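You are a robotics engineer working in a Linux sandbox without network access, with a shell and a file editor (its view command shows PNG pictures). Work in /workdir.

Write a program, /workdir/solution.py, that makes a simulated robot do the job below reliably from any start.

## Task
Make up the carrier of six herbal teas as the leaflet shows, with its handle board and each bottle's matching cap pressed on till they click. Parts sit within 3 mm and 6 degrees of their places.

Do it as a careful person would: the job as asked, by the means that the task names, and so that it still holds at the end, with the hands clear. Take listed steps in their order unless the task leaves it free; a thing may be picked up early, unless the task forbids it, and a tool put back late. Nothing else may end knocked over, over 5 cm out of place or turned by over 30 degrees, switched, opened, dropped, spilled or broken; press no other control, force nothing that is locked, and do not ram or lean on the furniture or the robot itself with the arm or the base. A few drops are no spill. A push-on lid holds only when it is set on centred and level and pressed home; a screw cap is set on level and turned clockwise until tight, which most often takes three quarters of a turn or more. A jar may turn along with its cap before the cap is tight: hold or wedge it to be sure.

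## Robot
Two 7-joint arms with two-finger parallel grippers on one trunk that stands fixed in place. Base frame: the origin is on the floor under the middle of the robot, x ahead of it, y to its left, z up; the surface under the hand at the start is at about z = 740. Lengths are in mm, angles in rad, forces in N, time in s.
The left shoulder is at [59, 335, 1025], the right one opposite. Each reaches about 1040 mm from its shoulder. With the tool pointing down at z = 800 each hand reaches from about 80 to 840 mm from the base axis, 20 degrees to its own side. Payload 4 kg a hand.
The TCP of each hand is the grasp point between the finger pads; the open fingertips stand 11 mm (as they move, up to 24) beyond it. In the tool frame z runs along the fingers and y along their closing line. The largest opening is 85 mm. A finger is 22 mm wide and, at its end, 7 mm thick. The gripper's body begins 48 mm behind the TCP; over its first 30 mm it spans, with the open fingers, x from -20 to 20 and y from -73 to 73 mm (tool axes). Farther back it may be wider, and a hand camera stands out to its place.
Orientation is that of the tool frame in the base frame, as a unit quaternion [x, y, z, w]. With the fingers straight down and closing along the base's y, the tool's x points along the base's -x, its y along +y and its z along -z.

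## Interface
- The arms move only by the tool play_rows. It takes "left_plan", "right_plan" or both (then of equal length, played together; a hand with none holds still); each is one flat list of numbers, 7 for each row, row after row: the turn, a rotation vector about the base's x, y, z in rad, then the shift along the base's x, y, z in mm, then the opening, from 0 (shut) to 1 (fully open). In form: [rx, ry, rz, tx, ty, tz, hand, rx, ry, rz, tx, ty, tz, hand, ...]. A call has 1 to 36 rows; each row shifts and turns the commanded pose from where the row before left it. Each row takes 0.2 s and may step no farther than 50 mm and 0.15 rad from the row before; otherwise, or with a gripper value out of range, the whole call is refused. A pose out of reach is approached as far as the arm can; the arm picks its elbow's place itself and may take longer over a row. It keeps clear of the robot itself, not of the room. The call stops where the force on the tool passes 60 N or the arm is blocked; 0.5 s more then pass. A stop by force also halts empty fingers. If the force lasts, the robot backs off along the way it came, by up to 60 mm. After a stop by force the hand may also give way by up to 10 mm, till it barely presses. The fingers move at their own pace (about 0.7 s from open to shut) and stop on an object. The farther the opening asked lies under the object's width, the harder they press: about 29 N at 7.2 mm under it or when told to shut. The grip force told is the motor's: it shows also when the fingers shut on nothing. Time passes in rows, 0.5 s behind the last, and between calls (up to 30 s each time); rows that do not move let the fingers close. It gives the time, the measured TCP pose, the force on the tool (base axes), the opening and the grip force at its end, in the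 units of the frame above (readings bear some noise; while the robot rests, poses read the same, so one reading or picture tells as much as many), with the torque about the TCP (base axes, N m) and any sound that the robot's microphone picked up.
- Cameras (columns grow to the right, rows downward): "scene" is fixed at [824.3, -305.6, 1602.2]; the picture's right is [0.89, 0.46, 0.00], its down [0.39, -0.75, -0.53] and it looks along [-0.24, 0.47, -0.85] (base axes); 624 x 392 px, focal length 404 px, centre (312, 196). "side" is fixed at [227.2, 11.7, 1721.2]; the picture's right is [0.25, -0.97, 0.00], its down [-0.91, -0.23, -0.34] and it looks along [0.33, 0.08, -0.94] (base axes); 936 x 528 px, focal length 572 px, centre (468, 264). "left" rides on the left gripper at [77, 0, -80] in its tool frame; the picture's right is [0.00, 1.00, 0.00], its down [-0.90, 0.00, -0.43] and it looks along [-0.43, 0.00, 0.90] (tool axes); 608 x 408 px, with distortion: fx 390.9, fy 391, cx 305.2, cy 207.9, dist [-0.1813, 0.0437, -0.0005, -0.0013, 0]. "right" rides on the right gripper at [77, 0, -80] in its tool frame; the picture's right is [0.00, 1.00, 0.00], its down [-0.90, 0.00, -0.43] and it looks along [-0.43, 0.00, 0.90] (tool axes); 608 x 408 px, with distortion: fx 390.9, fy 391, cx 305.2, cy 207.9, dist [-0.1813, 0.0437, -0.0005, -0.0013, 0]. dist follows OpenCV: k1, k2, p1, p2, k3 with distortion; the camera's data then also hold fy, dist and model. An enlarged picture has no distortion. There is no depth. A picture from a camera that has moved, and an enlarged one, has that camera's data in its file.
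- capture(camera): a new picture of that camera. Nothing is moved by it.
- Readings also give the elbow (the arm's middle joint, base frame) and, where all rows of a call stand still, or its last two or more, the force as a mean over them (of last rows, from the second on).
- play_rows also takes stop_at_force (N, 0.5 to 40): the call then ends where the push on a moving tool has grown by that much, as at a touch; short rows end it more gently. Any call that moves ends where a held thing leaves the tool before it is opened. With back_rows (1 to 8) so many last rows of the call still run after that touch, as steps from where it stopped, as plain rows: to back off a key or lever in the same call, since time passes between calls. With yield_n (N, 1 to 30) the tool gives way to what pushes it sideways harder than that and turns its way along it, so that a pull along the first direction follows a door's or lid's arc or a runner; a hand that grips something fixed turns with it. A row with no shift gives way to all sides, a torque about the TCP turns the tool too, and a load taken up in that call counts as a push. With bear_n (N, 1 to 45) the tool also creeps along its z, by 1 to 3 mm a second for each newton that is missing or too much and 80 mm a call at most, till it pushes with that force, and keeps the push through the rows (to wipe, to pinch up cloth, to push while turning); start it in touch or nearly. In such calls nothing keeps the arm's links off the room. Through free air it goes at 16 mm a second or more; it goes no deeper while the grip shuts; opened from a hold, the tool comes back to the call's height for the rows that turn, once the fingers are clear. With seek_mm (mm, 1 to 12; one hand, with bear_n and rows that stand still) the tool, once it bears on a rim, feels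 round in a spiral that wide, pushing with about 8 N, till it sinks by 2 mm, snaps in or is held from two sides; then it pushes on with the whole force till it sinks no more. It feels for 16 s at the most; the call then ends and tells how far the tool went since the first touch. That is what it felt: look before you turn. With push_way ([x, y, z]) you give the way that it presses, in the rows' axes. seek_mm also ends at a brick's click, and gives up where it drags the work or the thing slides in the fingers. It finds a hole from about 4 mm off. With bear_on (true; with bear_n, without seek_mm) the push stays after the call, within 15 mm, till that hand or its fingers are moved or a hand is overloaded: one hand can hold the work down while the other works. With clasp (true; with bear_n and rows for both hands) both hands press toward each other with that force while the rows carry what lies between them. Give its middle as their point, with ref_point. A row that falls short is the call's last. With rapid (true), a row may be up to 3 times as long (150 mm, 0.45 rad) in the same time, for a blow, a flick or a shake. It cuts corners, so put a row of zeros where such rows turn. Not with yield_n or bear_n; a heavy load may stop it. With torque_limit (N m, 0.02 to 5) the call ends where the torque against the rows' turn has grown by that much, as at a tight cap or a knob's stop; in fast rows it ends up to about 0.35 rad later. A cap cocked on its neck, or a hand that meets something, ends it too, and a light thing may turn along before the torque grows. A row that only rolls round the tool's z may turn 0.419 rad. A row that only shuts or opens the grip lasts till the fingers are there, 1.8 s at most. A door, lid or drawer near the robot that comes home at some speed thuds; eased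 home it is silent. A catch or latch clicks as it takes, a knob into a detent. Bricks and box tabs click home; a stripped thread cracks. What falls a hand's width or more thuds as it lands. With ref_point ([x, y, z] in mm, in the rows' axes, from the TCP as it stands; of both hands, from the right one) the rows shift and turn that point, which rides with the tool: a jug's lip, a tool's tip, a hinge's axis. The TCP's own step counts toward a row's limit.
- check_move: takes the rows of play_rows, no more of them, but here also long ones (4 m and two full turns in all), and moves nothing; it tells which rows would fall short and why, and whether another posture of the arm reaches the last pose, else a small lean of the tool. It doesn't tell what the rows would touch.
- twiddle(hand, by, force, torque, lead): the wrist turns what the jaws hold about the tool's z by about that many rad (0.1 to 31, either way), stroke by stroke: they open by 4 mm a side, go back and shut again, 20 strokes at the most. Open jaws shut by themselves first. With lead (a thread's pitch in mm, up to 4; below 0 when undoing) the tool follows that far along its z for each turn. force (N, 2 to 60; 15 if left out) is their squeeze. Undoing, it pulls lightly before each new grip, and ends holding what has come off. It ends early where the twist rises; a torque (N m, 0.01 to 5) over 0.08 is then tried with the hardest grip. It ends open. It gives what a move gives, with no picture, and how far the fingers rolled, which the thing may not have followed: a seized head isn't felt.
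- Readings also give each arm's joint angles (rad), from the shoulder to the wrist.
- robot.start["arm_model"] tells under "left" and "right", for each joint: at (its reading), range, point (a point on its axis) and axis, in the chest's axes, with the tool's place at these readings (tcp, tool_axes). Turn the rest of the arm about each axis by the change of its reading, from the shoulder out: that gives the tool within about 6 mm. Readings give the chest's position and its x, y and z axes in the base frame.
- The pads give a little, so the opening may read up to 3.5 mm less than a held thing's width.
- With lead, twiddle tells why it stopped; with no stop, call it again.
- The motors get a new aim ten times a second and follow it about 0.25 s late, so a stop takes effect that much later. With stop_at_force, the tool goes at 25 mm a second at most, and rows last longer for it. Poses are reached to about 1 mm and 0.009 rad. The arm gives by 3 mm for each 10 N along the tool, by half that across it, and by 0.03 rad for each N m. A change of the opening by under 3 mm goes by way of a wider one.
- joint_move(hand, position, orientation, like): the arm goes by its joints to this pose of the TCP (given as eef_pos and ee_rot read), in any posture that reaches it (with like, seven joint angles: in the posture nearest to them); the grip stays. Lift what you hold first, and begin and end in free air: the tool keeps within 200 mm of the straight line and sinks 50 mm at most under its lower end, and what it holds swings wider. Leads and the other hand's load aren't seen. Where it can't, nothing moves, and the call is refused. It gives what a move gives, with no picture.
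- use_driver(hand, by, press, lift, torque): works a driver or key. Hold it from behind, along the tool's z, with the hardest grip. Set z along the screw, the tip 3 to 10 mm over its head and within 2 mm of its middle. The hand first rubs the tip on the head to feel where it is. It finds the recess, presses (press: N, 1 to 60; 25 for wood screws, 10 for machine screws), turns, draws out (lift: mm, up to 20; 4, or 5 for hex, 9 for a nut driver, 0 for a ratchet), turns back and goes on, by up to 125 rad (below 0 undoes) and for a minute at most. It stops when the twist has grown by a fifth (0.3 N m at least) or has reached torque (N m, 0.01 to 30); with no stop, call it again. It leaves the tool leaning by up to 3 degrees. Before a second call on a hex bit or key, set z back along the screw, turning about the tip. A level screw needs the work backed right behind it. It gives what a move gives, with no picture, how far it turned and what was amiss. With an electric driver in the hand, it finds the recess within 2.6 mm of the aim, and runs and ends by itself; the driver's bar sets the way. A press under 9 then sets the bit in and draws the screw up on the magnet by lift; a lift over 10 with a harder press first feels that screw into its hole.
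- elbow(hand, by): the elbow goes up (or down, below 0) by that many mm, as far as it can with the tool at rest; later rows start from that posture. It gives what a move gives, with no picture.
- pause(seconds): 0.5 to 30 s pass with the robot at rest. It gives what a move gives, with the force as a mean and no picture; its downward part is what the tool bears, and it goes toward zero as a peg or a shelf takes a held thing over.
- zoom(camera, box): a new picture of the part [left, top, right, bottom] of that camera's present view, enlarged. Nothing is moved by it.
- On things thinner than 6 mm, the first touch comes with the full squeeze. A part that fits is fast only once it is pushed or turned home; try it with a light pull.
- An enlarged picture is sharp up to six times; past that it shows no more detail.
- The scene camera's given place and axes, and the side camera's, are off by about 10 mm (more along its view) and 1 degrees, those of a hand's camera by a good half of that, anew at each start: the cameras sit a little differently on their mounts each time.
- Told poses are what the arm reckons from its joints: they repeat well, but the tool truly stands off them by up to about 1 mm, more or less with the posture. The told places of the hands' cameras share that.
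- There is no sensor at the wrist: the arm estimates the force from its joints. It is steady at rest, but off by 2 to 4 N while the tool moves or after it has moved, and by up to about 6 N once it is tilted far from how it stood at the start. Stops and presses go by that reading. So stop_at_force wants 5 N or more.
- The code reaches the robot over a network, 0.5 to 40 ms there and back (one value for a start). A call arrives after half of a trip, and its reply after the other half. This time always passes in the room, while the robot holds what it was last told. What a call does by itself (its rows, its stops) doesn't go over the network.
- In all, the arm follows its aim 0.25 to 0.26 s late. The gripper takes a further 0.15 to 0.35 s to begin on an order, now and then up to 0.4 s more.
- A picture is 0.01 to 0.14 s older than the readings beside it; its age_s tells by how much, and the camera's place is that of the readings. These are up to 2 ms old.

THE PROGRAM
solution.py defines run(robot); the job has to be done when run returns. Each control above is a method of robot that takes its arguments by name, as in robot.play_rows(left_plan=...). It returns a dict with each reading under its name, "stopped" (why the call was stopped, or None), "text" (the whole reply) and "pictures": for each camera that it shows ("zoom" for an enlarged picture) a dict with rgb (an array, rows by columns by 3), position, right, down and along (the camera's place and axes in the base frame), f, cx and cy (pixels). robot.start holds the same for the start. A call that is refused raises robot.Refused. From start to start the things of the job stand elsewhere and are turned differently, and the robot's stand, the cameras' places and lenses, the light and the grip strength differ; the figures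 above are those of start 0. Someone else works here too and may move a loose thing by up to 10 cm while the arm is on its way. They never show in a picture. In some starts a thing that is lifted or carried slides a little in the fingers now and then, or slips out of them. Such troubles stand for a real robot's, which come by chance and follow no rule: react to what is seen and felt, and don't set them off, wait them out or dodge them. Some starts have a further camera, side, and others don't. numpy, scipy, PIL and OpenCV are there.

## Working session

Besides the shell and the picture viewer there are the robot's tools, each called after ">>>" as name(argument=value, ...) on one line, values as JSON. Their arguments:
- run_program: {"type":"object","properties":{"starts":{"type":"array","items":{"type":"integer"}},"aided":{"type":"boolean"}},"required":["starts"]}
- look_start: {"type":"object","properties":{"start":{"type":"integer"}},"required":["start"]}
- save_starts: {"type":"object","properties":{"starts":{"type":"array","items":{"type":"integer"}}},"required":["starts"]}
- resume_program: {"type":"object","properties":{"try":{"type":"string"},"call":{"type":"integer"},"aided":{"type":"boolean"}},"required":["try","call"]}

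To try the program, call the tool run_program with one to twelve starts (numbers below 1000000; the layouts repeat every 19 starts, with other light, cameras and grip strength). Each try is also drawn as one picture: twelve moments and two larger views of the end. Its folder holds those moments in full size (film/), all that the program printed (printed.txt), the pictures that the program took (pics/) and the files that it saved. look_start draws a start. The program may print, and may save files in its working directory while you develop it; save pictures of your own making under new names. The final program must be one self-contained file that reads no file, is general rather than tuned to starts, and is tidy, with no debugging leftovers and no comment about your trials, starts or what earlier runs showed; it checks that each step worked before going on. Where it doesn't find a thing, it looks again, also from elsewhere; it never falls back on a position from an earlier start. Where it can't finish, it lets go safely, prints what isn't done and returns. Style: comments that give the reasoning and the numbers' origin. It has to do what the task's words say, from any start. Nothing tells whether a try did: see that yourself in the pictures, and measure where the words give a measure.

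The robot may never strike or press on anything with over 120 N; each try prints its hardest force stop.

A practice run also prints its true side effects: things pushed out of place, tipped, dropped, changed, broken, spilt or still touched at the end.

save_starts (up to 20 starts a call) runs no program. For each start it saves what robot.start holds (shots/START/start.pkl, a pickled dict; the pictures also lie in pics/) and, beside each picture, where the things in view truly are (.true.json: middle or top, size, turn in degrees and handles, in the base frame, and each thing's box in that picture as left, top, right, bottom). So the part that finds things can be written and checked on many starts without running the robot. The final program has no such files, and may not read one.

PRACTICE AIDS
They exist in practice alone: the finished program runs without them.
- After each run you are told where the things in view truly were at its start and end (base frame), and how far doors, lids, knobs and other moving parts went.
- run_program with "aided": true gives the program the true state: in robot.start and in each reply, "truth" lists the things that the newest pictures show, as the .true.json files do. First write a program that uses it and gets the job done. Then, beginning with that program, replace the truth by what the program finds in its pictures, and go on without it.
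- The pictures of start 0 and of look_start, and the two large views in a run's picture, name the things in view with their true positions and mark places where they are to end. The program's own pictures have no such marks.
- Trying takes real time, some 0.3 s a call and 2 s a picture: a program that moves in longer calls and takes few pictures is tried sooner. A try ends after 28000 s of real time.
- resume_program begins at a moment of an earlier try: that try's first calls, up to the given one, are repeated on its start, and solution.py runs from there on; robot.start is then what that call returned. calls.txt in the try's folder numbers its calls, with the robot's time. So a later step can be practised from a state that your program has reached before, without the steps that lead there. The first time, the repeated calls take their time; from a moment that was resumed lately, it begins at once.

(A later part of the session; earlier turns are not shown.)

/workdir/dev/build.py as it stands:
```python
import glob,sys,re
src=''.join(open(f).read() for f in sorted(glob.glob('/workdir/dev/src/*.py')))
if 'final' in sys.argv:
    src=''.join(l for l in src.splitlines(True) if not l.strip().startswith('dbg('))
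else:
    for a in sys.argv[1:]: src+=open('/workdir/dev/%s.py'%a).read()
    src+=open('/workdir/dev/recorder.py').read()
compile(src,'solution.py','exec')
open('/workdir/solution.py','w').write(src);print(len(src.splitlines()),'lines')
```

```bash
cd /workdir && python dev/build.py final && cat dev/src/70_job.py
```

```text
2141 lines


# ---------------------------------------------------------------- the job

# How far above its seat a part's foot meets the first thing that it could catch on.
ENTRY = {'divider': 54.0, 'handle': 66.0, 'bottle': 66.0, 'cap': 10.5}
# Where a part is tried if it catches: a board has only 1 mm of play along its length.
MISSES = (0, 0), (0, 0), (-1.3, 0), (1.3, 0), (-2.6, 0), (2.6, 0), (0, 1.5), (0, -1.5)
SLIDE = 12.0        # how far a part may have slid down in the fingers unseen
ATTEMPTS = 20       # rounds of trying or putting right for one step


class Job(Rescuer):
    """Takes the parts that stand ready and puts them in their seats."""

    def __init__(self, robot):
        super().__init__(robot)
        self.upset = False  # after a setback, till all that is needed stands ready again
        self.awkward = []   # standing parts, once for each time that they could not be taken
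        self.retaken = []   # boards that were found standing at a new place

    def spot(self, hand, thing):
        """Looks at a loose part from close by; it must be about where it was,
        and no bottle may have come to stand beside it."""
        views = [hand.look()]
        for bottle in find_bottles(views, thing.pose[0], 140, 0.75):
            if self.outside(bottle) and min(apart(bottle.pose, t.pose) for t in self.things()) > 15:
                raise Setback('a bottle has been moved')
        pose, agree = thing.fitted(views, sideways(9, 1, (0.06, 0.02) if thing.kind in OUTLINE else 0))
        dbg('spot', thing, pose[0], pose[0] - thing.pose[0], '%.2f' % agree)
        if agree < 0.5 or thing.kind == 'cap' and hollow(views, pose):
            raise Setback(f'the {thing} is not as it was', thing.pose[0])
        thing.pose = pose

    def settle(self, hand, thing, reach):
        """A last look at a part between or just under the fingers."""
        view = hand.look()
        ways = lattice((1.5 if thing.kind in OUTLINE else reach, 0.75), (reach, 0.75), 0, 0, 0, 0)
        pose, agree = thing.fitted([view], ways, 0.7)
        dbg('settle', thing, pose[0] - thing.pose[0], '%.2f' % agree)
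        if agree < 0.45:
            raise Setback(f'the {thing} has been moved', thing.pose[0])
        thing.pose = pose
        return view

    def sight_carrier(self, hand, view):
        """Finds the carrier's rim again, less what the load and the parts in it hide.
        Someone may have moved it by 10 cm, so it is sought that far if it doesn't fit well."""
        view, before = view.without(hand.load.hulls()), self.carrier.pose

        def tried(pose):
            self.move_carrier(pose)
            clear = view.without(over_rim(self.placed + self.loose))
            return self.carrier.fitted([clear], sideways(6, 1, (0.03, 0.015)))

        pose, agree = tried(before)
        if agree < 0.7:
            yaws = heading(before[1][:, 0]) + np.arange(-45, 46, 1.5)
            for elsewhere, _ in search([view], RIM, WOOD, TABLE, before[0], 120, yaws, 2):
                found = tried(elsewhere)
                if found[1] > max(0.7, agree + 0.2):
                    pose, agree = found
        dbg('carrier', pose[0], '%.2f' % heading(pose[1][:, 0]), pose[0] - before[0], '%.2f' % agree)
        self.move_carrier(pose if agree > 0.45 else before)
        if agree <= 0.45:
            raise Setback('the carrier is not where it was')

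    def sight_load(self, hand, view, hold):
        """Where a bottle or cap is seen in the tool frame. Between the pads
        it can only slide along them and swing about the closing line."""
        load = hand.load
        pivot = np.array([0, 0, HEIGHT[load.kind] - 6]), np.eye(3)

        def edges(eye):
            return load.edges(eye + pivot[0]) - np.r_[pivot[0], 0, 0, 0]

        pose = join(join(view.tool, hold), pivot)
        slack = (3, 0.5, 3, 0.005, 0.08, 0.005)
        best = fit([view], edges, load.mix, pose, slack, 1.5)
        if best[1] < 0.7:
            pose = nudge(view, edges, load.mix, pose, lattice((8, 1), 0, (SLIDE, 1), 0, (0.36, 0.04), 0))
            again = fit([view], edges, load.mix, pose, slack, 1.5)
            best = again if again[1] > best[1] + 0.15 else best
        return join(undo(view.tool), join(best[0], undo(pivot))), best[1]

    def check_load(self, hand, view):
        """Follows a slide in the fingers. The change since the grip is used, so that what the
        fit always gets wrong drops out; a pixel or so comes with the changing light. A board
        is seen edge-on and shows too little: there the touch tells."""
        load, (hold, first) = hand.load, hand.first
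        if load.kind not in OUTLINE:
            seen, agree = self.sight_load(hand, view, first)
            then, now = join(view.tool, first), join(view.tool, seen)
            shape = load.edges(place(undo(then), view.eye))
            uv, left = view.across(place(then, shape[:, :3]), shape[:, 3:] @ then[1].T)
            gaps = ((view.pixels(place(now, shape[:, :3])) - uv) * left).sum(1)
            moved = (np.abs(gaps) * view.sees(uv)).max()
            slid = moved > 1.5 and agree > 0.4 and now[0][2] < then[0][2] + 2       # nothing slides upward
            hand.hold = join(join(seen, undo(first)), hold) if slid else hold
            dbg('load', load, '%.2f moved %.1f' % (agree, moved), place(undo(hold), hand.hold[0]), np.degrees(rotvec(hold[1].T @ hand.hold[1])), 'SLIDE' if slid else 'slide?' if moved > 1.5 else '')
        load.pose = join(view.tool, hand.hold)

    def take(self, hand, kind, colour, goal):
        """Grips the loose part of that sort that suits the goal best."""
        plans = [(self.choose(hand, t, goal), t) for t in self.loose if (t.kind, t.colour) == (kind, colour)]
        if not plans:
            raise Setback(f'no {Thing(kind, goal, colour)} stands ready')
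        plan, thing = min(plans, key=lambda found: found[0].cost)
        if plan.cost == np.inf:
            self.awkward += [thing] * 2
            raise Setback(f'there is no room to grip the {thing}')
        thing.pose, thing.turn = plan.here, goal[1].T @ plan.there[1]
        dbg('take', thing, thing.pose[0], 'cost %.1f yaw %.0f put %.0f tilt %.0f' % (plan[0], heading(thing.pose[1][:, 0]), heading(plan.there[1][:, 0]), np.degrees(angle(plan.grip[1][:, 2], -UP))))

        def over(height):
            return raised(join(thing.pose, plan.grip), height)

        self.awkward.append(thing)
        self.travel(hand, hand.within_reach(over(60)), OPENING[kind][0], above=True)
        self.spot(hand, thing)
        hand.go(over(28))
        self.settle(hand, thing, 6)
        hand.go(over(22))
        if hand.feel(8, (22, 4)):
            raise Setback(f'the fingers touched something on the way to the {thing}', thing.pose[0])
        hand.grip(0)
        if abs(hand.opening - WIDTH[kind]) > 3.8:       # the pads give by 3.5 mm at most
            raise Setback(f'the fingers missed the {thing}', thing.pose[0])
        view = self.settle(hand, thing, 8)
        self.awkward.remove(thing)
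        self.loose.remove(thing)
        hand.load, hand.width, hand.source = thing, WIDTH[kind], None
        hand.hold = join(undo(view.tool), thing.pose)
        hand.first = hand.hold, None if kind in OUTLINE else self.sight_load(hand, view, hand.hold)[0]

    def target(self, hand, seat):
        """Looks at the load and at where it is to go; gives that pose."""
        view = hand.look()
        self.check_load(hand, view)
        self.sight_carrier(hand, view)
        goal = self.goal(seat)
        return goal[0], goal[1] @ hand.load.turn

    def mouth(self, hand, goal):
        """The cap's seat on the bottle as it really stands: it has 2 mm of play in its cell."""
        bottle = min((t for t in self.placed if t.kind == 'bottle'), key=lambda t: apart(t.pose, goal))
        view = hand.look()
        self.check_load(hand, view)
        level = bottle.pose[0][2] + 140     # the handle's bar may hide the mouth; its hole does not
        hidden = [hull for t in self.placed if t.kind == 'handle' for hull in t.hulls(level)]
        pose, agree = bottle.fitted([view.without(hand.load.hulls() + hidden)], sideways(5, 0.5))
        dbg('mouth', pose[0], pose[0] - bottle.pose[0], '%.2f' % agree)
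        if agree < 0.5:
            raise Setback(f'the mouth of the {bottle} was not made out')
        bottle.pose, bottle.seat = pose, join(undo(self.carrier.pose), pose)
        return place(pose, (0, 0, CAPPED)), goal[1]

    def line_up(self, hand):
        """Corrects where the handle's foot is held to be along the carrier. The other camera
        has both in one picture and face on, so that no camera's error comes between them."""
        load, view = hand.load, self.other(hand).look().without(hand.fingers(hand.pose))
        rim, sure = self.carrier.fitted([view.without(load.hulls())], sideways(6, 1, (0.03, 0.015)))
        expected = join(rim, join(undo(self.carrier.pose), load.pose))
        edges = functools.partial(silhouette, load.kind)
        start = nudge(view, edges, None, expected, lattice((8, 1), 0, (6, 2), 0, (0.02, 0.02), 0))
        pose, agree = fit([view], edges, None, start, (3, 0.5, 3, 0, 0.01, 0))
        shift, axes = join(undo(expected), pose)
        dbg('line_up %.2f %.2f' % (agree, sure), shift, np.degrees(rotvec(axes)))
        if min(agree, sure) > 0.5:
            hand.hold = join(hand.hold, (shift * (1, 0, 0), axes))

    def lower(self, hand, goal):
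        """Lowers the load from just over its entry by touch; True if it is home. The stop
        comes a quarter second late, so the rows are short where a touch is likely."""
        kind = hand.load.kind

        def short():
            return (join(hand.pose, hand.hold)[0] - goal[0])[2]

        hand.clicked = False
        legs = [(30, 1.0)] if kind == 'cap' else [(25.5, 1.5), (ENTRY[kind] - 25, 4), (21, 1.5)]
        hand.feel(7, *legs)
        dbg('lowered %.1f' % short(), hand.clicked, (hand.stopped or '')[:50])
        # A snap takes some force, and a divider may drag in its grooves. That force is
        # only used once the part is well in: at its entry, a stop means that it has caught.
        stiff = {'cap': short() < 7, 'handle': short() < SLIDE + 6, 'divider': 2 < short() < ENTRY[kind] - 15}
        if stiff.get(kind) and not hand.clicked:
            hand.feel(22, (max(short(), 0) + 10, 1.0))
            dbg('pressed %.1f' % short(), hand.clicked, (hand.stopped or '')[:50])
        home = hand.clicked if kind in ('cap', 'handle') else short() < SLIDE
        hand.play([(STILL, max(0.0, (hand.pose[0] - hand.aim[0])[2]) * UP)])      # takes the push off
        return home

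    def seat(self, thing, goal):
        thing.pose, thing.seat = goal, join(undo(self.carrier.pose), goal)
        self.placed.append(thing)

    def put(self, hand, seat):
        """Brings the load to its seat, lets go and looks whether it is there."""
        load, kind = hand.load, hand.load.kind
        # A bottle comes down 10 mm off the handle; a cap waits over the handle, where
        # the camera sees the mouth past it.
        aside = {'bottle': (10 * np.sign(seat[0]), 0, 0), 'cap': (-35, 0, 44)}.get(kind, (0, 0, 0))
        over, clear = (ENTRY[kind] + height for height in ((8, 60) if kind == 'cap' else (SLIDE, 16)))

        def waiting(goal):
            pose = goal[0] + self.carrier.pose[1] @ aside + (ENTRY[kind] + 18) * UP, goal[1]
            return hand.within_reach(hand.carrying(pose))

        # The handle and the leaning hand would hide the carrier, so that look is from short of it.
        goal = self.goal(seat)
        short = goal[0] - [0, 110 * (kind == 'handle'), 0], goal[1] @ load.turn
        self.travel(hand, waiting(short), above=True)
        for _ in range(3):
            before = self.carrier.pose
            goal = self.target(hand, seat)
            self.travel(hand, waiting(goal), above=True)
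            if apart(before, self.carrier.pose) < 15:
                break
        for caught, miss in enumerate(MISSES):
            if kind == 'cap':
                goal = self.mouth(hand, goal)
                hand.go(hand.carrying(raised(goal, clear)), pace=20)
            else:
                hand.go(waiting(goal), pace=20)
                goal = self.target(hand, seat)
            if caught and kind == 'handle':
                self.line_up(hand)
            aim = place(goal, (*miss, 0)), goal[1]
            hand.go(hand.carrying(raised(aim, over)), pace=15)
            if self.lower(hand, goal):
                break
            hand.go(hand.carrying(raised(aim, clear)), waiting(goal), pace=10)
            if kind == 'handle':
                # A swing of one degree puts its foot 3 mm off, and only its face shows that.
                self.look_from(self.left, goal[0][0] - 170, goal[0][1] + 70, 1190, 45)
                self.review(hand)
        else:
            raise Setback(f'the {load} does not go in')
        hand.load = None
        self.seat(load, goal)
        hand.grip(OPENING[kind][1])
        hand.go(raised(hand.aim, 20), raised(hand.aim, 68), pace=20)
        pose, agree = load.fitted([hand.look()], sideways(4, 0.5))
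        dbg('placed', load, pose[0] - goal[0], '%.2f' % agree)
        if not hand.clicked and (agree < 0.45 or norm(pose[0] - goal[0]) > 5):
            self.placed.remove(load)
            raise Setback(f'the {load} does not sit right', goal[0])

    def handle_bars(self, goal):
        """Whether the handle stands so close beside the dividers that the gripper,
        146 mm wide, has under 3 mm of room at each of them."""
        dividers = [t for t in self.loose if t.kind == 'divider']
        return (any(t.kind == 'handle' and apart(t.pose, d.pose) < 70 for t in self.loose for d in dividers)
                and min(self.choose(self.left, t, goal).cost for t in dividers) > 12)

    def step(self, kind, colour, seat):
        hand, right, goal = self.user(kind), self.right, self.goal(seat)
        if kind == 'divider' and self.handle_bars(goal):
            # The right hand holds it out of the way till it is due: toward the robot, just over the caps.
            self.park(self.left)
            self.take(right, 'handle', None, self.goal(STEPS[2][2]))
            self.travel(right, (right.aim[0] + (-120, -85, 28), right.aim[1]))
        if kind == 'handle':
            self.park(self.left)
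            # It goes up nearer the carrier, away from the other job's things.
            back = right.aim[0] + (0, 125, 0), right.aim[1]
            if right.load and self.clearance(place(back, right.load_points())) > 12:
                right.go(back, pace=30)
        if not hand.load:
            self.take(hand, kind, colour, goal)
        self.put(hand, seat)
        if kind == 'handle':
            self.park(right)

    def attempt(self, action, *arguments):
        """Runs an action; True if it went without a setback."""
        try:
            action(*arguments)
            return True
        except (Setback, self.robot.Refused) as setback:
            print('Setback:', str(setback)[:75])
            self.upset = True
            if getattr(setback, 'near', None) is not None:
                self.lost = setback.near
            return False

    def retire(self, hand):
        if hand.load and hand.source:
            self.lay_back(hand)
        elif hand.load:
            self.set_down(hand)
        self.park(hand)

    def clear_hands(self):
        """Draws both hands back from what they touch, sets down what they hold and parks them."""
        hands = sorted((self.left, self.right), key=lambda hand: hand.load is not None)
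        for hand in hands:
            if not hand.load:
                hand.grip(min(WIDE, max(hand.ask, hand.opening + 15)))
                self.attempt(hand.go, hand.within_reach(backed(hand.aim, 30)))
        # If one can't get away, the other may have been in its way.
        for hand in [hand for hand in hands if not self.attempt(self.retire, hand)]:
            self.retire(hand)

    def give_up(self, hand):
        """Lowers a load that found no free place till it rests on something, and lets go."""
        hand.feel(7, (place(hand.pose, hand.load_points())[:, 2].min() - TABLE + 10, 4))
        hand.let_go(min(WIDE, hand.width + 12))
        hand.go(hand.within_reach(backed(hand.pose, 60)), pace=12)
        self.park(hand)

    def dropped_home(self, thing, step):
        """Whether a part has dropped into the seat that was due. One that snaps in is pressed on."""
        goal, hand, snaps = self.goal(step[2]), self.user(thing.kind), thing.kind in ('handle', 'cap')
        if ((thing.kind, thing.colour) != step[:2] or angle(thing.pose[1][:, 2], UP) > 0.12
                or apart(thing.pose, goal) > 6 or not -6 < (thing.pose[0] - goal[0])[2] < 6 + 8 * snaps):
            return False
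        if snaps:
            top = place(goal, (0, 0, HEIGHT[thing.kind]))
            self.press_on(hand, hand.within_reach(raised((top, tool(0, 0)), 4)), 0, 22)
            proud = place(hand.pose, hand_points(0))[:, 2].min() - top[2]
            dbg('PROUD', proud)
            hand.go(hand.within_reach(raised(hand.aim, 25)), pace=12)
            if proud > 3:
                return False
        self.seat(thing, goal)
        return True

    def stuck(self):
        """The sort of a standing part that twice could not be taken where it is, if there is
        one. From now on it counts as fallen, so that it is moved to where there is room."""
        for thing in self.loose:
            elsewhere = [t for t in self.awkward if apart(thing.pose, t.pose) > 12]
            if len(self.awkward) - len(elsewhere) > 1:
                self.awkward, self.lost = elsewhere, thing.pose[0]
                self.loose.remove(thing)
                return [(thing.kind, thing.colour)]
        return []

    def recover(self, thorough):
        """After a setback: looks at everything anew and stands up one part, if one is needed.
        The handle may lie on others, so it comes early. A part that is not yet due can wait
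        till others have made room, unless the step keeps failing: then it may be in the way."""
        wanted = STEPS[len(self.placed):]
        self.clear_hands()
        self.survey(wanted)
        stuck, missing = self.stuck(), self.missing(wanted)
        sorts = stuck + [sort for sort in missing if sort[0] == 'handle'] + self.missing(wanted[:1])
        sorts += missing if thorough else []
        self.fallen = [t for t in self.fallen if (t.kind, t.colour) in set(missing) - set(sorts[:1])]
        self.upset = bool(sorts)
        if not sorts:
            return
        thing, cloud = self.seek(*sorts[0])
        body = place(thing.pose, thing.points())
        self.unseen = [t for t in self.unseen if (t.gaps(body) < 0).mean() < 0.15
                       and (t.kind != thing.kind or missing.count(sorts[0]) > 1)]
        if self.dropped_home(thing, wanted[0]):
            return
        stands = abs(thing.pose[0][2] - TABLE - 9) < 13 and angle(thing.pose[1][:, 2], UP) < 0.04
        new = not stuck and all(apart(thing.pose, t.pose) > 12 for t in self.retaken)
        if thing.kind in OUTLINE and stands and new and self.outside(thing) and self.handy(thing):
            # It stands, but the survey only looks for boards where they stood before.
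            self.retaken.append(thing)
            self.loose.append(Thing(thing.kind, at(*thing.pose[0], heading(thing.pose[1][:, 0]))))
        else:
            self.fallen.append(thing)
            self.rescue(thing, cloud)

    def confirm(self):
        """A last look from above at the handle and the caps; each bottle is under its cap."""
        x, y, _ = self.carrier.pose[0]
        views = [self.look_from(self.left, x + dx, y, 1120, tilt)
                 for dx, tilt in ((-50, 15), (0, 25), (50, 30))]
        self.park(self.left)
        for thing in self.placed:
            if thing.kind in ('cap', 'handle'):
                agree = max(thing.fitted([view], sideways(6, 1))[1] for view in views)
                dbg('final', thing, '%.2f' % agree)
                if agree < 0.45:
                    print(f'Not confirmed: the {thing} is not seen in its place')

    def begin(self):
        views = []
        if not self.left.posture:
            self.unfold(self.right)
            views = self.unfold(self.left)
        self.survey(STEPS, views)
        self.dot = self.find_dot()

    def work(self):
        """Takes the steps in their order, till all are done, one has used up
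        its attempts, or a part has been sought all over three times in vain."""
        attempts, setbacks = collections.Counter(), collections.Counter()
        while len(self.placed) < len(STEPS) and attempts[len(self.placed)] < ATTEMPTS and self.vain < 3:
            due = len(self.placed)
            attempts[due] += 1
            if not self.dot:
                self.attempt(self.begin)
            elif self.upset:
                self.attempt(self.recover, setbacks[due] > 1)
            elif not self.attempt(self.step, *STEPS[due]):
                setbacks[due] += 1
        if self.upset and not self.attempt(self.clear_hands):
            for hand in (self.left, self.right):
                if hand.load:
                    self.attempt(self.give_up, hand)
        if self.placed:
            self.attempt(self.confirm)
        left = collections.Counter(str(Thing(kind, None, colour))
                                   for kind, colour, _ in STEPS[len(self.placed):])
        print('Not done: ' + ', '.join(f'{count} {name}' for name, count in left.items()) if left else 'Done')


def run(robot):
    Job(robot).work()
```

```bash
cd /workdir && cat dev/src/50_bench.py && cat dev/src/30_hand.py
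```

```text
# ---------------------------------------------------------------- the bench

# The leaflet's steps: kind, colour and seat in the carrier, whose red dot is at +y.
# Cells lie 60 mm apart; a cap that is home has its foot 113.5 mm over its bottle's.
CAPPED = 113.5
CELLS = [(colour, x, y) for colour, y in (('yellow', 60), ('red', 0), ('green', -60)) for x in (30, -30)]
STEPS = ([('divider', None, (0, y, FLOOR, 0)) for y in (30, -30)] + [('handle', None, (0, 0, FLOOR, 90))]
         + [('bottle', colour, (x, y, FLOOR, 0)) for colour, x, y in CELLS]
         + [('cap', colour, (x, y, FLOOR + CAPPED, 0)) for colour, x, y in CELLS])
# Openings on the way to a part and on letting go: what the neighbours leave room for.
OPENING = {'divider': (24, 22), 'handle': (25, 25), 'bottle': (52, 46), 'cap': (56, 50)}
# Tilts of the grip: the boards stand so far off that only a leaning wrist reaches them.
TILTS = {'divider': (25, 30, 35, 20), 'handle': (40, 43, 46, 49),
         'bottle': range(6, 36, 3), 'cap': range(6, 36, 3)}
TOP = TABLE + FLOOR + HEIGHT['handle']      # nothing stands taller
# Views that cover the arms' reach: the left camera's x and y at z = 1150, and the
# tool's tilt. At a tilt of 25 the camera looks straight down.
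SURVEY = [(590, 310, 12), (700, 310, 25), (700, 80, 25), (700, -100, 25), (590, -60, 12), (570, 130, 15)]
ELSEWHERE = [(520, 230, 0), (640, 390, 18), (750, 200, 32), (730, -20, 32), (640, -150, 15), (520, -80, 0)]

# What a grip costs, the tool's pose in the part's frame, and the part's poses here and at its goal.
Plan = collections.namedtuple('Plan', 'cost grip here there', defaults=[None] * 3)


def grip_on(kind, tilt, shift):
    """The tool's pose in a part's frame as it grips it, shifted along the part's x."""
    lean, axes = np.radians(tilt), tool(0, tilt)
    if kind in OUTLINE:     # a point 12 mm up the pads, 9 mm under the top edge
        up, height = 12, HEIGHT[kind] - 9
    elif kind == 'bottle':  # flat on the neck, the pads' corners just over the collar at 112
        up, height = 4, 117 + 8 * np.tan(lean)
    else:                   # the pads' corners 3 mm over the cap's foot
        up, height = 3, 6 + 11 * np.sin(lean)
    return np.array([shift, 0, height]) - axes[:, 2] * (tip(WIDTH[kind]) - up), axes


class Bench:
    """Knows where things are, and moves the hands among them."""

    def __init__(self, robot):
        self.robot = robot
        self.left, self.right = Hand(robot, 'left'), Hand(robot, 'right')
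        self.carrier = self.rack = None
        self.dot = None     # 1 or -1: the carrier stands with its red dot to the left or right
        self.loose, self.fallen, self.placed = [], [], []
        self.unseen = []    # boards that may still stand where they did, behind one that has fallen
        self.views = []     # those of the last survey

    def other(self, hand):
        return self.right if hand is self.left else self.left

    def user(self, kind):
        """The hand that puts in parts of a kind. The handle lies across the
        carrier, so it is gripped from the right."""
        return self.right if kind == 'handle' else self.left

    def things(self):
        stands = [t for t in (self.carrier, self.rack) if t]
        return stands + self.loose + self.unseen + self.fallen + self.placed

    def move_carrier(self, pose):
        self.carrier.pose = pose
        for thing in self.placed:
            thing.pose = join(pose, thing.seat)

    def outside(self, thing):
        return (np.abs(place(undo(self.carrier.pose), thing.pose[0])[:2]) > (65.5, 95.5)).any()

    def goal(self, seat):
        x, y, z, yaw = seat
        return join(self.carrier.pose, at(x, self.dot * y, z, yaw))

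    def clearance(self, points, but=None):
        gaps = [t.gaps(points).min() for t in self.things()
                if t is not but and norm(t.pose[0] - points[0]) < 450]
        return min(gaps + [WALL - 8 - points[:, 1].max()])

    def choose(self, hand, thing, goal):
        """The plan with most room round the hand, the least turn and the least lean. The
        hand must reach a little above both ends of the way, where the part moves straight."""
        board = thing.kind in OUTLINE
        taking, leaving = (hand_points(opening) for opening in OPENING[thing.kind])

        def cheapest(pose, yaws, grip, rise, points):
            found = [(np.inf, pose)]
            for yaw in yaws:
                turned = pose[0], pose[1] @ spin(yaw)
                there, twist = join(turned, grip), abs(heading(turned[1][:, 0]))
                if twist < 115 and hand.spare(raised(there, rise)) > 0:
                    room = self.clearance(place(there, points), thing)
                    if room > 1:
                        strain = max(0, hand.strain(there) - 1)
                        found.append((30 / min(room, 20) + twist / 100 + 5 * strain, turned))
            return min(found, key=FIRST)

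        best = Plan(np.inf)
        for tilt, shift in itertools.product(TILTS[thing.kind], (0,) if board else (0, 2, 4)):
            grip = grip_on(thing.kind, tilt, shift)
            cost = abs(tilt - 25) / 20 if board else tilt / 12 + shift / 3
            put = cheapest(goal, (0, 180) if board else (0, -8, 8), grip, 72, leaving)
            if cost + put[0] < best.cost:
                here = thing.pose if board else at(*thing.pose[0])
                take = cheapest(here, (0, 180) if board else range(-75, 76, 15), grip, 30, taking)
                best = min(best, Plan(cost + put[0] + take[0], grip, take[1], put[1]), key=FIRST)
        return best

    def handy(self, thing):
        """Whether a standing part can be taken and put in its seat with some 4 mm of room."""
        seat = next(step[2] for step in STEPS[len(self.placed):] if step[:2] == (thing.kind, thing.colour))
        plan = self.choose(self.user(thing.kind), thing, self.goal(seat))
        return plan.cost < (9 if thing.kind in OUTLINE else 16)

    def travel(self, hand, goal=None, opening=None, above=False):
        """Up, across and down; with above, it stops over the goal. Anything may have been
        moved since it was seen, so the crossing is over the tallest thing there is. A board
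        has only a short way to go, and is carried just over the caps or the carrier."""
        fingers, load = hand_points(round(hand.opening)), hand.load_points()

        def under(height, pose):
            return max(0.0, height - place(pose, np.vstack([fingers, load]))[:, 2].min())

        def free(pose):
            return (self.clearance(place(pose, load)) > 9 and self.clearance(place(pose, fingers)) > 1 and
                    all(t.gaps(place(pose, load)).min() > 30 for t in self.loose if t.kind == 'bottle'))

        board = goal and hand.load and hand.load.kind in OUTLINE and hand.first
        for height in (TABLE + 32, TABLE + 92, TOP + 14) if board else (TOP + 14,):
            ends = [hand.within_reach(raised(p, under(height, p))) for p in (hand.aim, goal or hand.aim)]
            way = hand.route(*ends)
            dip = max(under(height - 8, pose) for pose in along(way))
            way = [hand.within_reach(raised(pose, dip)) for pose in way]
            if height > TOP or all(free(pose) for pose in along(way, 15)):
                break
        # The first 30 mm are straight up, before the wrist leans for reach.
        way.insert(0, hand.within_reach(raised(hand.aim, min(30, under(height, hand.aim)))))
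        way += [goal] if goal and not above else []
        way = [b for a, b in zip([hand.aim] + way, way) if norm(a[0] - b[0]) + 100 * norm(a[1] - b[1]) > 0.5]
        hand.go(*way or [hand.aim], opening=opening, pace=30 if hand.load else 45)
        hand.lift_elbow()

    def park(self, hand):
        """Takes a hand to its rest, and there to its usual posture if the wrist has flipped.
        At rest the upper arm is upright, so that a turned shoulder would put the elbow out to
        the side: the elbow is set right on the way, where the arm is stretched farther."""
        spot, axes = hand.rest
        if abs(hand.joints[0] - hand.posture[0]) > 0.8:
            self.travel(hand, (spot * (1.4, 0.7, 1) - 40 * UP, axes))
        self.travel(hand, hand.rest)
        if np.abs(np.subtract(hand.joints, hand.posture)).max() > 1.5:
            dbg('POSTURE', hand.joints, hand.posture)
            hand.read(self.robot.joint_move(hand=hand.side, position=spot.tolist(), like=hand.posture,
                                            orientation=Rot.from_matrix(axes).as_quat().tolist()))
            hand.rebase()

    def look_from(self, hand, x, y, z, tilt):
        camera = np.array([x, y, z], float), tool(0, tilt)
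        self.travel(hand, hand.within_reach(join(camera, (-LENS[0], np.eye(3)))), WIDE)
        return hand.look()

    def unfold(self, hand):
        """At the start the last joint is near its stop. Half a turn, away from the stop,
        brings the camera to the far side; the pictures on the way true the camera."""
        pictures = [self.robot.start['pictures'][hand.side]]
        left = hand is self.left
        yaw = 90 if (hand.joints[6] > 0) != left else -90
        stops = ((150, yaw, 5), (320, 0, 5)) if left else ((-220, yaw, 5), (-380, 0, 15))
        for y, *turned in stops:
            hand.go((np.array([480.0, y, 1030]), tool(*turned)), opening=WIDE)
            pictures.append(hand.picture())
        hand.posture = hand.joints
        for shift in (40, -80, 40):     # before another background, if the fingers don't stand out
            if hand.calibrate(pictures):
                break
            hand.go((hand.aim[0] + [shift, 0, 0], hand.aim[1]))
            pictures.append(hand.picture())
        return [hand.view(picture) for picture in pictures]

    def missing(self, wanted):
        """The sorts of part that the steps want and that aren't standing anywhere."""
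        have, lacking = [(t.kind, t.colour) for t in self.loose], []
        for kind, colour, _ in wanted:
            if (kind, colour) in have:
                have.remove((kind, colour))
            else:
                lacking.append((kind, colour))
        return lacking

    def survey(self, wanted, views=()):
        """Finds the carrier and all parts that stand loose. If fewer are seen than
        the steps still to do want, it looks from elsewhere too."""
        self.views, before = list(views), [t for t in self.loose + self.unseen if t.kind in OUTLINE]
        views, carrier = self.views, None
        for places in (SURVEY, ELSEWHERE):
            views += [self.look_from(self.left, x, y, 1150, tilt) for x, y, tilt in places]
            carrier = find_carrier(views, over_rim(self.placed), self.carrier) or carrier
            if not carrier:
                continue
            self.carrier = carrier
            self.move_carrier(carrier.pose)
            found = find_bottles(views, (600, 150), (300, 340))
            found += [cap for colour in TINT for cap in find_caps(views, colour, (600, 70), (300, 410))]
            for kind in sorted({step[0] for step in wanted} & set(OUTLINE)):
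                found += find_boards(views, kind, [t.pose for t in before if t.kind == kind])
            self.loose = [t for t in found if self.outside(t)]
            self.unseen = [t for t in before if (t.kind, None) in self.missing(wanted)
                           and all(apart(t.pose, seen.pose) > 30 for seen in self.loose)]
            dividers = [t.pose for t in self.loose if t.kind == 'divider']
            if len(dividers) == 2 and not self.rack:        # its middle slot is the one on the right
                self.rack = Thing('rack', min(dividers, key=lambda pose: pose[0][1]))
            dbg('survey', self.carrier.pose[0], heading(self.carrier.pose[1][:, 0]), [(str(t), t.pose[0].round().tolist()) for t in self.loose], 'missing', self.missing(wanted))
            if not self.missing(wanted):
                break
        if not carrier:
            raise Setback('the carrier was not found')

    def find_dot(self):
        """The red dot is on one long face, 80 mm from its middle and 37 up. If that spot
        of the near face is bare wood, the carrier stands the other way round."""
        spot = place(self.carrier.pose, [-65.5, 80, 37] + lattice(0, (3, 1.5), (3, 1.5)))
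        hidden = [hull for t in self.loose if t.pose[0][0] < spot[0, 0] for hull in t.hulls()]
        views = list(self.views)
        for aside in (0, -90, 90, None):
            seen = [shares(view.without(hidden).colours(spot)) for view in views
                    if unit(spot[0] - view.eye) @ self.carrier.pose[1][:, 0] > 0.15]
            dbg('dot', ['%.2f/%.2f' % (s['red'], s['wood']) for s in seen])
            if any(s['red'] > 0.3 for s in seen):
                return 1
            if aside is not None:
                views.append(self.look_from(self.left, spot[0, 0] - 110, spot[0, 1] + aside, 1100, 18))
        if any(s['wood'] > 0.9 for s in seen):
            return -1
        raise Setback("the carrier's red dot was not made out")


# ---------------------------------------------------------------- the arms

# A hand's camera in its tool frame as the robot's description gives it: place; right, down, along.
LENS = np.array([77.0, 0.0, -80.0]), np.array([[0, 1, 0], [-0.9026, 0, -0.4305], [-0.4305, 0, 0.9026]]).T
WIDE = 85.0     # the largest opening
STILL = np.zeros(3)
# Where each hand rests, out of the other's way.
PARK = {'left': np.array([340.0, 350, 1090]), 'right': np.array([360.0, -420, 1090])}


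def tip(opening):
    """How far the fingertips stand beyond the TCP, from 11 mm when open to 24
    when shut: they swing on links 57 mm long."""
    return 10.8 + np.sqrt(57.15 ** 2 - (opening / 2 - 5) ** 2) - 43.04


def pad_edges(_eye):
    """Edges of the wide-open black pads (22 x 38 mm) and of their light backing."""
    y, z = 43.0, tip(WIDE)
    one = np.vstack([path((10.7, y + 1.5, z - 5), (10.7, y + 1.5, z - 36), step=1),
                     path((10.7, y + 6.65, z - 36), (10.7, y + 6.65, z - 14), step=1),
                     path((10.7, y + 3, z - 37.76), (10.7, y + 6, z - 37.76), step=0.5),
                     path((-6.5, y, z), (6.5, y, z), step=1),
                     path((-11.4, y, z - 36), (-11.4, y, z - 6), step=1)])
    return np.vstack([one, one * [1, -1, 1, -1, 1, -1]])


def skin(solid, step=12.0):
    """Points on a solid: (middle, half sizes, whether it is round about its z)."""
    middle, half, is_round = solid
    axes = [np.linspace(-1, 1, int(2 * h / step) + 2) for h in half]
    points = np.stack(np.meshgrid(*axes), -1).reshape(-1, 3)
    points = points[np.abs(points).max(1) > 0.999]
    if is_round:
        flat = points[:, :2]
        flat *= np.abs(flat).max(1, keepdims=True) / (norm(flat, axis=1, keepdims=True) + 1e-9)
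    return np.array(middle) + points * half


def finger_hulls(opening):
    """Each pad and each link, with a little to spare, in the tool frame."""
    y, z = opening / 2, tip(opening)
    pad = [(x, b, c) for x in (-12, 12) for b, c in
           ((y - 0.5, z), (y + 8, z), (y + 14, z - 15), (y + 14, z - 40), (y - 0.5, z - 40))]
    link = [(x, b, c) for x in (-15, 16) for b, c in
            ((y + 4, z - 38), (y + 20, z - 32), (y + 32, z - 39), (y / 2 + 58, -48),
             (y / 2 + 58, -62), (y / 2 + 4, -62))]
    return [np.array(hull) * [1, side, 1] for hull in (pad, link) for side in (1, -1)]


# Behind the fingers: the gripper's body, its neck and plug, the camera, its mount and the wrist.
BODY = [((0, 0, -68), (20, 73, 20), False), ((0, 0, -109), (38, 38, 21), True),
        ((-42, 0, -100), (13, 14, 22), False), ((82, 0, -97), (19, 14, 19), False),
        ((41, 0, -145), (41, 46, 15), False), ((0, 0, -200), (47, 47, 70), True)]


@functools.lru_cache(maxsize=32)
def hand_points(opening):
    """Points all over the hand and wrist, in the tool frame."""
    points = np.array([hull[k] + share * (hull[j] - hull[k]) for hull in finger_hulls(opening)
                       for k in range(len(hull)) for j in range(k) for share in (0, 0.33, 0.67, 1)])
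    return np.vstack([np.unique(np.round(points / 1.5) * 1.5, axis=0)] + [skin(s, 18) for s in BODY])


class Hand:
    """One arm with its camera. Rows move the commanded pose, which the robot keeps
    from call to call and follows with a small chance error. So that pose, the aim,
    is kept here too: steering by the readings would add one such error to the next."""

    def __init__(self, robot, side):
        self.robot, self.side = robot, side
        model = robot.start['arm_model'][side]
        joints = np.array(model['point'])
        self.shoulder = joints[1] + robot.start['chest position']
        self.upper, self.fore = norm(joints[3] - joints[1]), norm(joints[5] - joints[3])
        self.length = norm(model['tcp'] - joints[5])        # from the wrist to the TCP
        self.rest, self.neighbour = (PARK[side], tool(0, 0)), PARK['right' if side == 'left' else 'left']
        self.posture = None                 # the joint angles at rest
        self.skew = np.zeros(3), np.eye(3)  # from the told pose to the camera's reckoning
        self.lens, self.cast = LENS, np.ones(3)
        self.load = self.hold = None        # the thing held, and its pose in the tool frame
        self.first = None                   # that pose when it was gripped, and as it was seen then
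        self.source = None                  # the tool's pose then, if the load can't be stood up so
        self.width = 0.0                    # of the load between the pads
        self.clicked = False
        self.read(robot.start)
        self.aim, self.ask = self.pose, self.opening
        self.moves = 0                      # how many readings have trued the aim

    def read(self, reply):
        side = self.side
        self.told = (np.array(reply[side + '_eef_pos'], float),
                     Rot.from_quat(reply[side + '_ee_rot']).as_matrix())
        self.pose = self.told[0] + self.skew[0], self.skew[1] @ self.told[1]
        self.opening = float(reply[side + '_opening'])
        self.joints, self.elbow = reply[side + '_joint angles'], np.array(reply[side + '_elbow'])
        self.stopped = reply.get('stopped')

    def rebase(self):
        """Where the robot has made its measured pose the commanded one, the aim follows."""
        self.aim, self.moves = self.pose, 1

    def wrist(self, pose):
        return backed(pose, self.length)[0]

    def spare(self, pose):
        """How much reach is left at a pose; the last 10 mm of stretch are too slack to use."""
        return self.upper + self.fore - 10 - norm(self.wrist(pose) - self.shoulder)

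    def forearm(self, pose):
        """The forearm's direction at a pose, with the elbow up."""
        wrist = self.wrist(pose) - self.shoulder
        far = norm(wrist)
        dip = np.arccos(np.clip((far ** 2 + self.fore ** 2 - self.upper ** 2) / (2 * far * self.fore), -1, 1))
        return turn(dip * unit(np.cross(UP, wrist))) @ wrist

    def strain(self, pose):
        """How near the wrist's joints are to their stops (3.05, 2.04 and 3.05 rad), or the
        wrist to the shoulder, the wall, the other hand at its rest, or to being straight,
        where it flips. Past 1 it is too near."""
        forearm, fingers, wrist = self.forearm(pose), pose[1][:, 2], self.wrist(pose)
        hinge, bend = np.cross(forearm, fingers), angle(forearm, fingers)
        return max(angle(hinge, np.cross(UP, wrist - self.shoulder)) / 2.3, bend / 1.9,
                   angle(np.cross(fingers, hinge), pose[1][:, 0]) / 2.6,
                   300 / norm(forearm), (wrist[1] - WALL + 160) / 100,
                   200 / (norm((wrist - self.neighbour)[:2]) + 1), 0.3 / (bend + 0.01))

    def route(self, start, goal):
        """The straight way, or if that strains the wrist, one through an easy pose."""
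        def worst(way):
            return max(self.strain(pose) for pose in along(way))

        if worst([start, goal]) < max(0.9, self.strain(start), self.strain(goal)) + 0.1:
            return [start, goal]
        middle = (start[0] + goal[0]) / 2
        return min(([start, self.within_reach((middle, tool(yaw, tilt))), goal]
                    for yaw in range(-90, 91, 45) for tilt in (0, 20)), key=worst)

    def within_reach(self, pose):
        """The pose, its wrist leaning toward the shoulder as far as it must to get there."""
        for _ in range(25):
            if self.spare(pose) >= 0 and angle(self.forearm(pose), pose[1][:, 2]) < 1.95:
                break
            axis = np.cross(pose[1][:, 2], pose[0] - self.shoulder)
            pose = pose[0], turn(0.02 * axis / norm(axis)) @ pose[1]
        return pose

    def play(self, steps, **options):
        """Plays (turn, shift) rows, 36 to a call; True if they all ran."""
        for k in range(0, len(steps), 36):
            part, opening = steps[k:k + 36], min(1.0, self.ask / WIDE)
            plan = [float(v) for twist, shift in part for v in (*twist, *shift, opening)]
            reply = self.robot.play_rows(**{self.side + '_plan': plan}, **options)
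            self.read(reply)
            self.clicked |= any(line.startswith('heard') and ('snap' in line or 'click' in line)
                                for line in reply['text'].splitlines())
            # The pads give by 3.5 mm at most: fingers closer than that are empty.
            if self.load and (self.opening < self.width - 3.9 or 'left the tool' in (self.stopped or '')):
                load, self.load = self.load, None
                self.rebase()
                raise Setback(f'the {load} has slipped out', self.pose[0])
            if self.stopped:
                # After a touch the aim stays on the rows' line, else it is the reading.
                way = sum(shift for _, shift in part)
                if 'line' in self.stopped and np.any(way) and not any(np.any(twist) for twist, _ in part):
                    gone = way * ((self.pose[0] - self.aim[0]) @ way) / (way @ way)
                    self.aim = self.aim[0] + gone, self.aim[1]
                else:
                    self.rebase()
                return False
            for twist, shift in part:
                self.aim = self.aim[0] + shift, turn(twist) @ self.aim[1]
        return True

    def go(self, *poses, opening=None, pace=45.0):
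        """Goes through free air by straight legs, eased at their ends, at pace mm a row.
        A row may step 50 mm and 0.15 rad, so 1 mm counts as 0.003 rad."""
        self.ask = self.ask if opening is None else opening
        steps = []
        for start, goal in zip((self.aim,) + poses, poses):
            shift, twist = goal[0] - start[0], rotvec(goal[1] @ start[1].T)
            rows = max(norm(shift) / pace, norm(twist) / (pace * 0.003))
            share = np.ones(int(np.ceil(rows + 1.0)) if rows > 0.4 else 1)
            share[[0, -1]] = 0.5
            steps += [(twist * s, shift * s) for s in share / share.sum()]
        if not self.play(steps):
            raise Setback('a move was stopped: ' + self.stopped)
        off, askew = self.pose[0] - self.aim[0], rotvec(self.pose[1] @ self.aim[1].T)
        if norm(off) > 4.0 or norm(askew) > 0.04:       # four times what poses are reached to
            self.rebase()
            raise Setback('the arm fell short')
        # The aim began as one reading: a running mean of the later ones trues it.
        self.moves += 1
        share = max(0.15, 1.0 / (self.moves + 1))
        self.aim = self.aim[0] + share * off, turn(share * askew) @ self.aim[1]

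    def lift_elbow(self):
        """Over many moves the elbow drifts sideways, the left one toward the wall."""
        side = np.cross(UP, self.wrist(self.pose) - self.shoulder)
        if abs((self.elbow - self.shoulder) @ side) > 45 * norm(side):
            self.read(self.robot.elbow(hand=self.side, by=150))
            dbg('elbow', self.elbow, self.joints, self.pose[0] - self.aim[0])

    def feel(self, force, *legs, way=-UP):
        """Moves by legs of (mm, mm a row) until a touch; True if it touched. The force
        reading is off by up to 4 N in motion, so the lightest touch is one of 7 N."""
        steps = []
        for length, pace in legs:
            n = int(np.ceil(length / pace))
            steps += [(STILL, way * length / n)] * n
        return not self.play(steps, stop_at_force=force)

    def grip(self, opening):
        self.ask = opening
        self.play([(STILL, STILL)] * 2)

    def let_go(self, opening):
        """Opens in two goes: the loose pads keep a part upright while it settles."""
        self.load = None
        self.grip(self.width + 3)
        self.grip(opening)

    def picture(self):
        return self.robot.capture(camera=self.side)['pictures'][self.side]

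    def calibrate(self, pictures):
        """The camera sits up to 2 cm and a degree off its mount. The open fingers,
        which it always sees, show where it is. True if they were made out."""
        self.cast = colour_cast(pictures)
        views = [View(picture, self.cast, LENS) for picture in pictures]
        ways = lattice((18, 1.5), (18, 1.5), (27, 3), 0, 0, 0)
        fits = [fit(views, pad_edges, GREY, nudge(view, pad_edges, GREY, at(0, 0, 0), ways),
                    (5, 5, 5, 0.02, 0.02, 0.02), 3) for view in views[-2:]]
        pose, agree = max(fits, key=SECOND)
        self.lens = join(undo(pose), LENS)
        dbg('calib', self.side, agree, self.lens[0] - LENS[0], self.cast)
        return agree > 0.7

    def fingers(self, pose):
        return [place(pose, hull) for hull in finger_hulls(self.opening)]

    def view(self, picture):
        """A picture as a view from the trued camera, less the fingers."""
        axes = np.column_stack([picture[k] for k in ('right', 'down', 'along')])
        pose = join((np.array(picture['position']), Rot.from_matrix(axes).as_matrix()), undo(LENS))
        return View(picture, self.cast, join(pose, self.lens), pose).without(self.fingers(pose))

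    def look(self):
        """A new view. The camera's told place and the tool's differ by a millimetre
        or so with the posture; the aim is kept in the camera's reckoning."""
        view = self.view(self.picture())
        self.aim = self.aim[0] + view.tool[0] - self.pose[0], view.tool[1] @ self.pose[1].T @ self.aim[1]
        self.skew = view.tool[0] - self.told[0], view.tool[1] @ self.told[1].T
        self.pose = view.tool
        return view

    def carrying(self, pose):
        """The tool's pose that brings the load to a pose."""
        return join(pose, undo(self.hold))

    def load_points(self):
        """Points on the load, in the tool frame."""
        return place(self.hold, self.load.points()) if self.load else np.zeros((0, 3))
```

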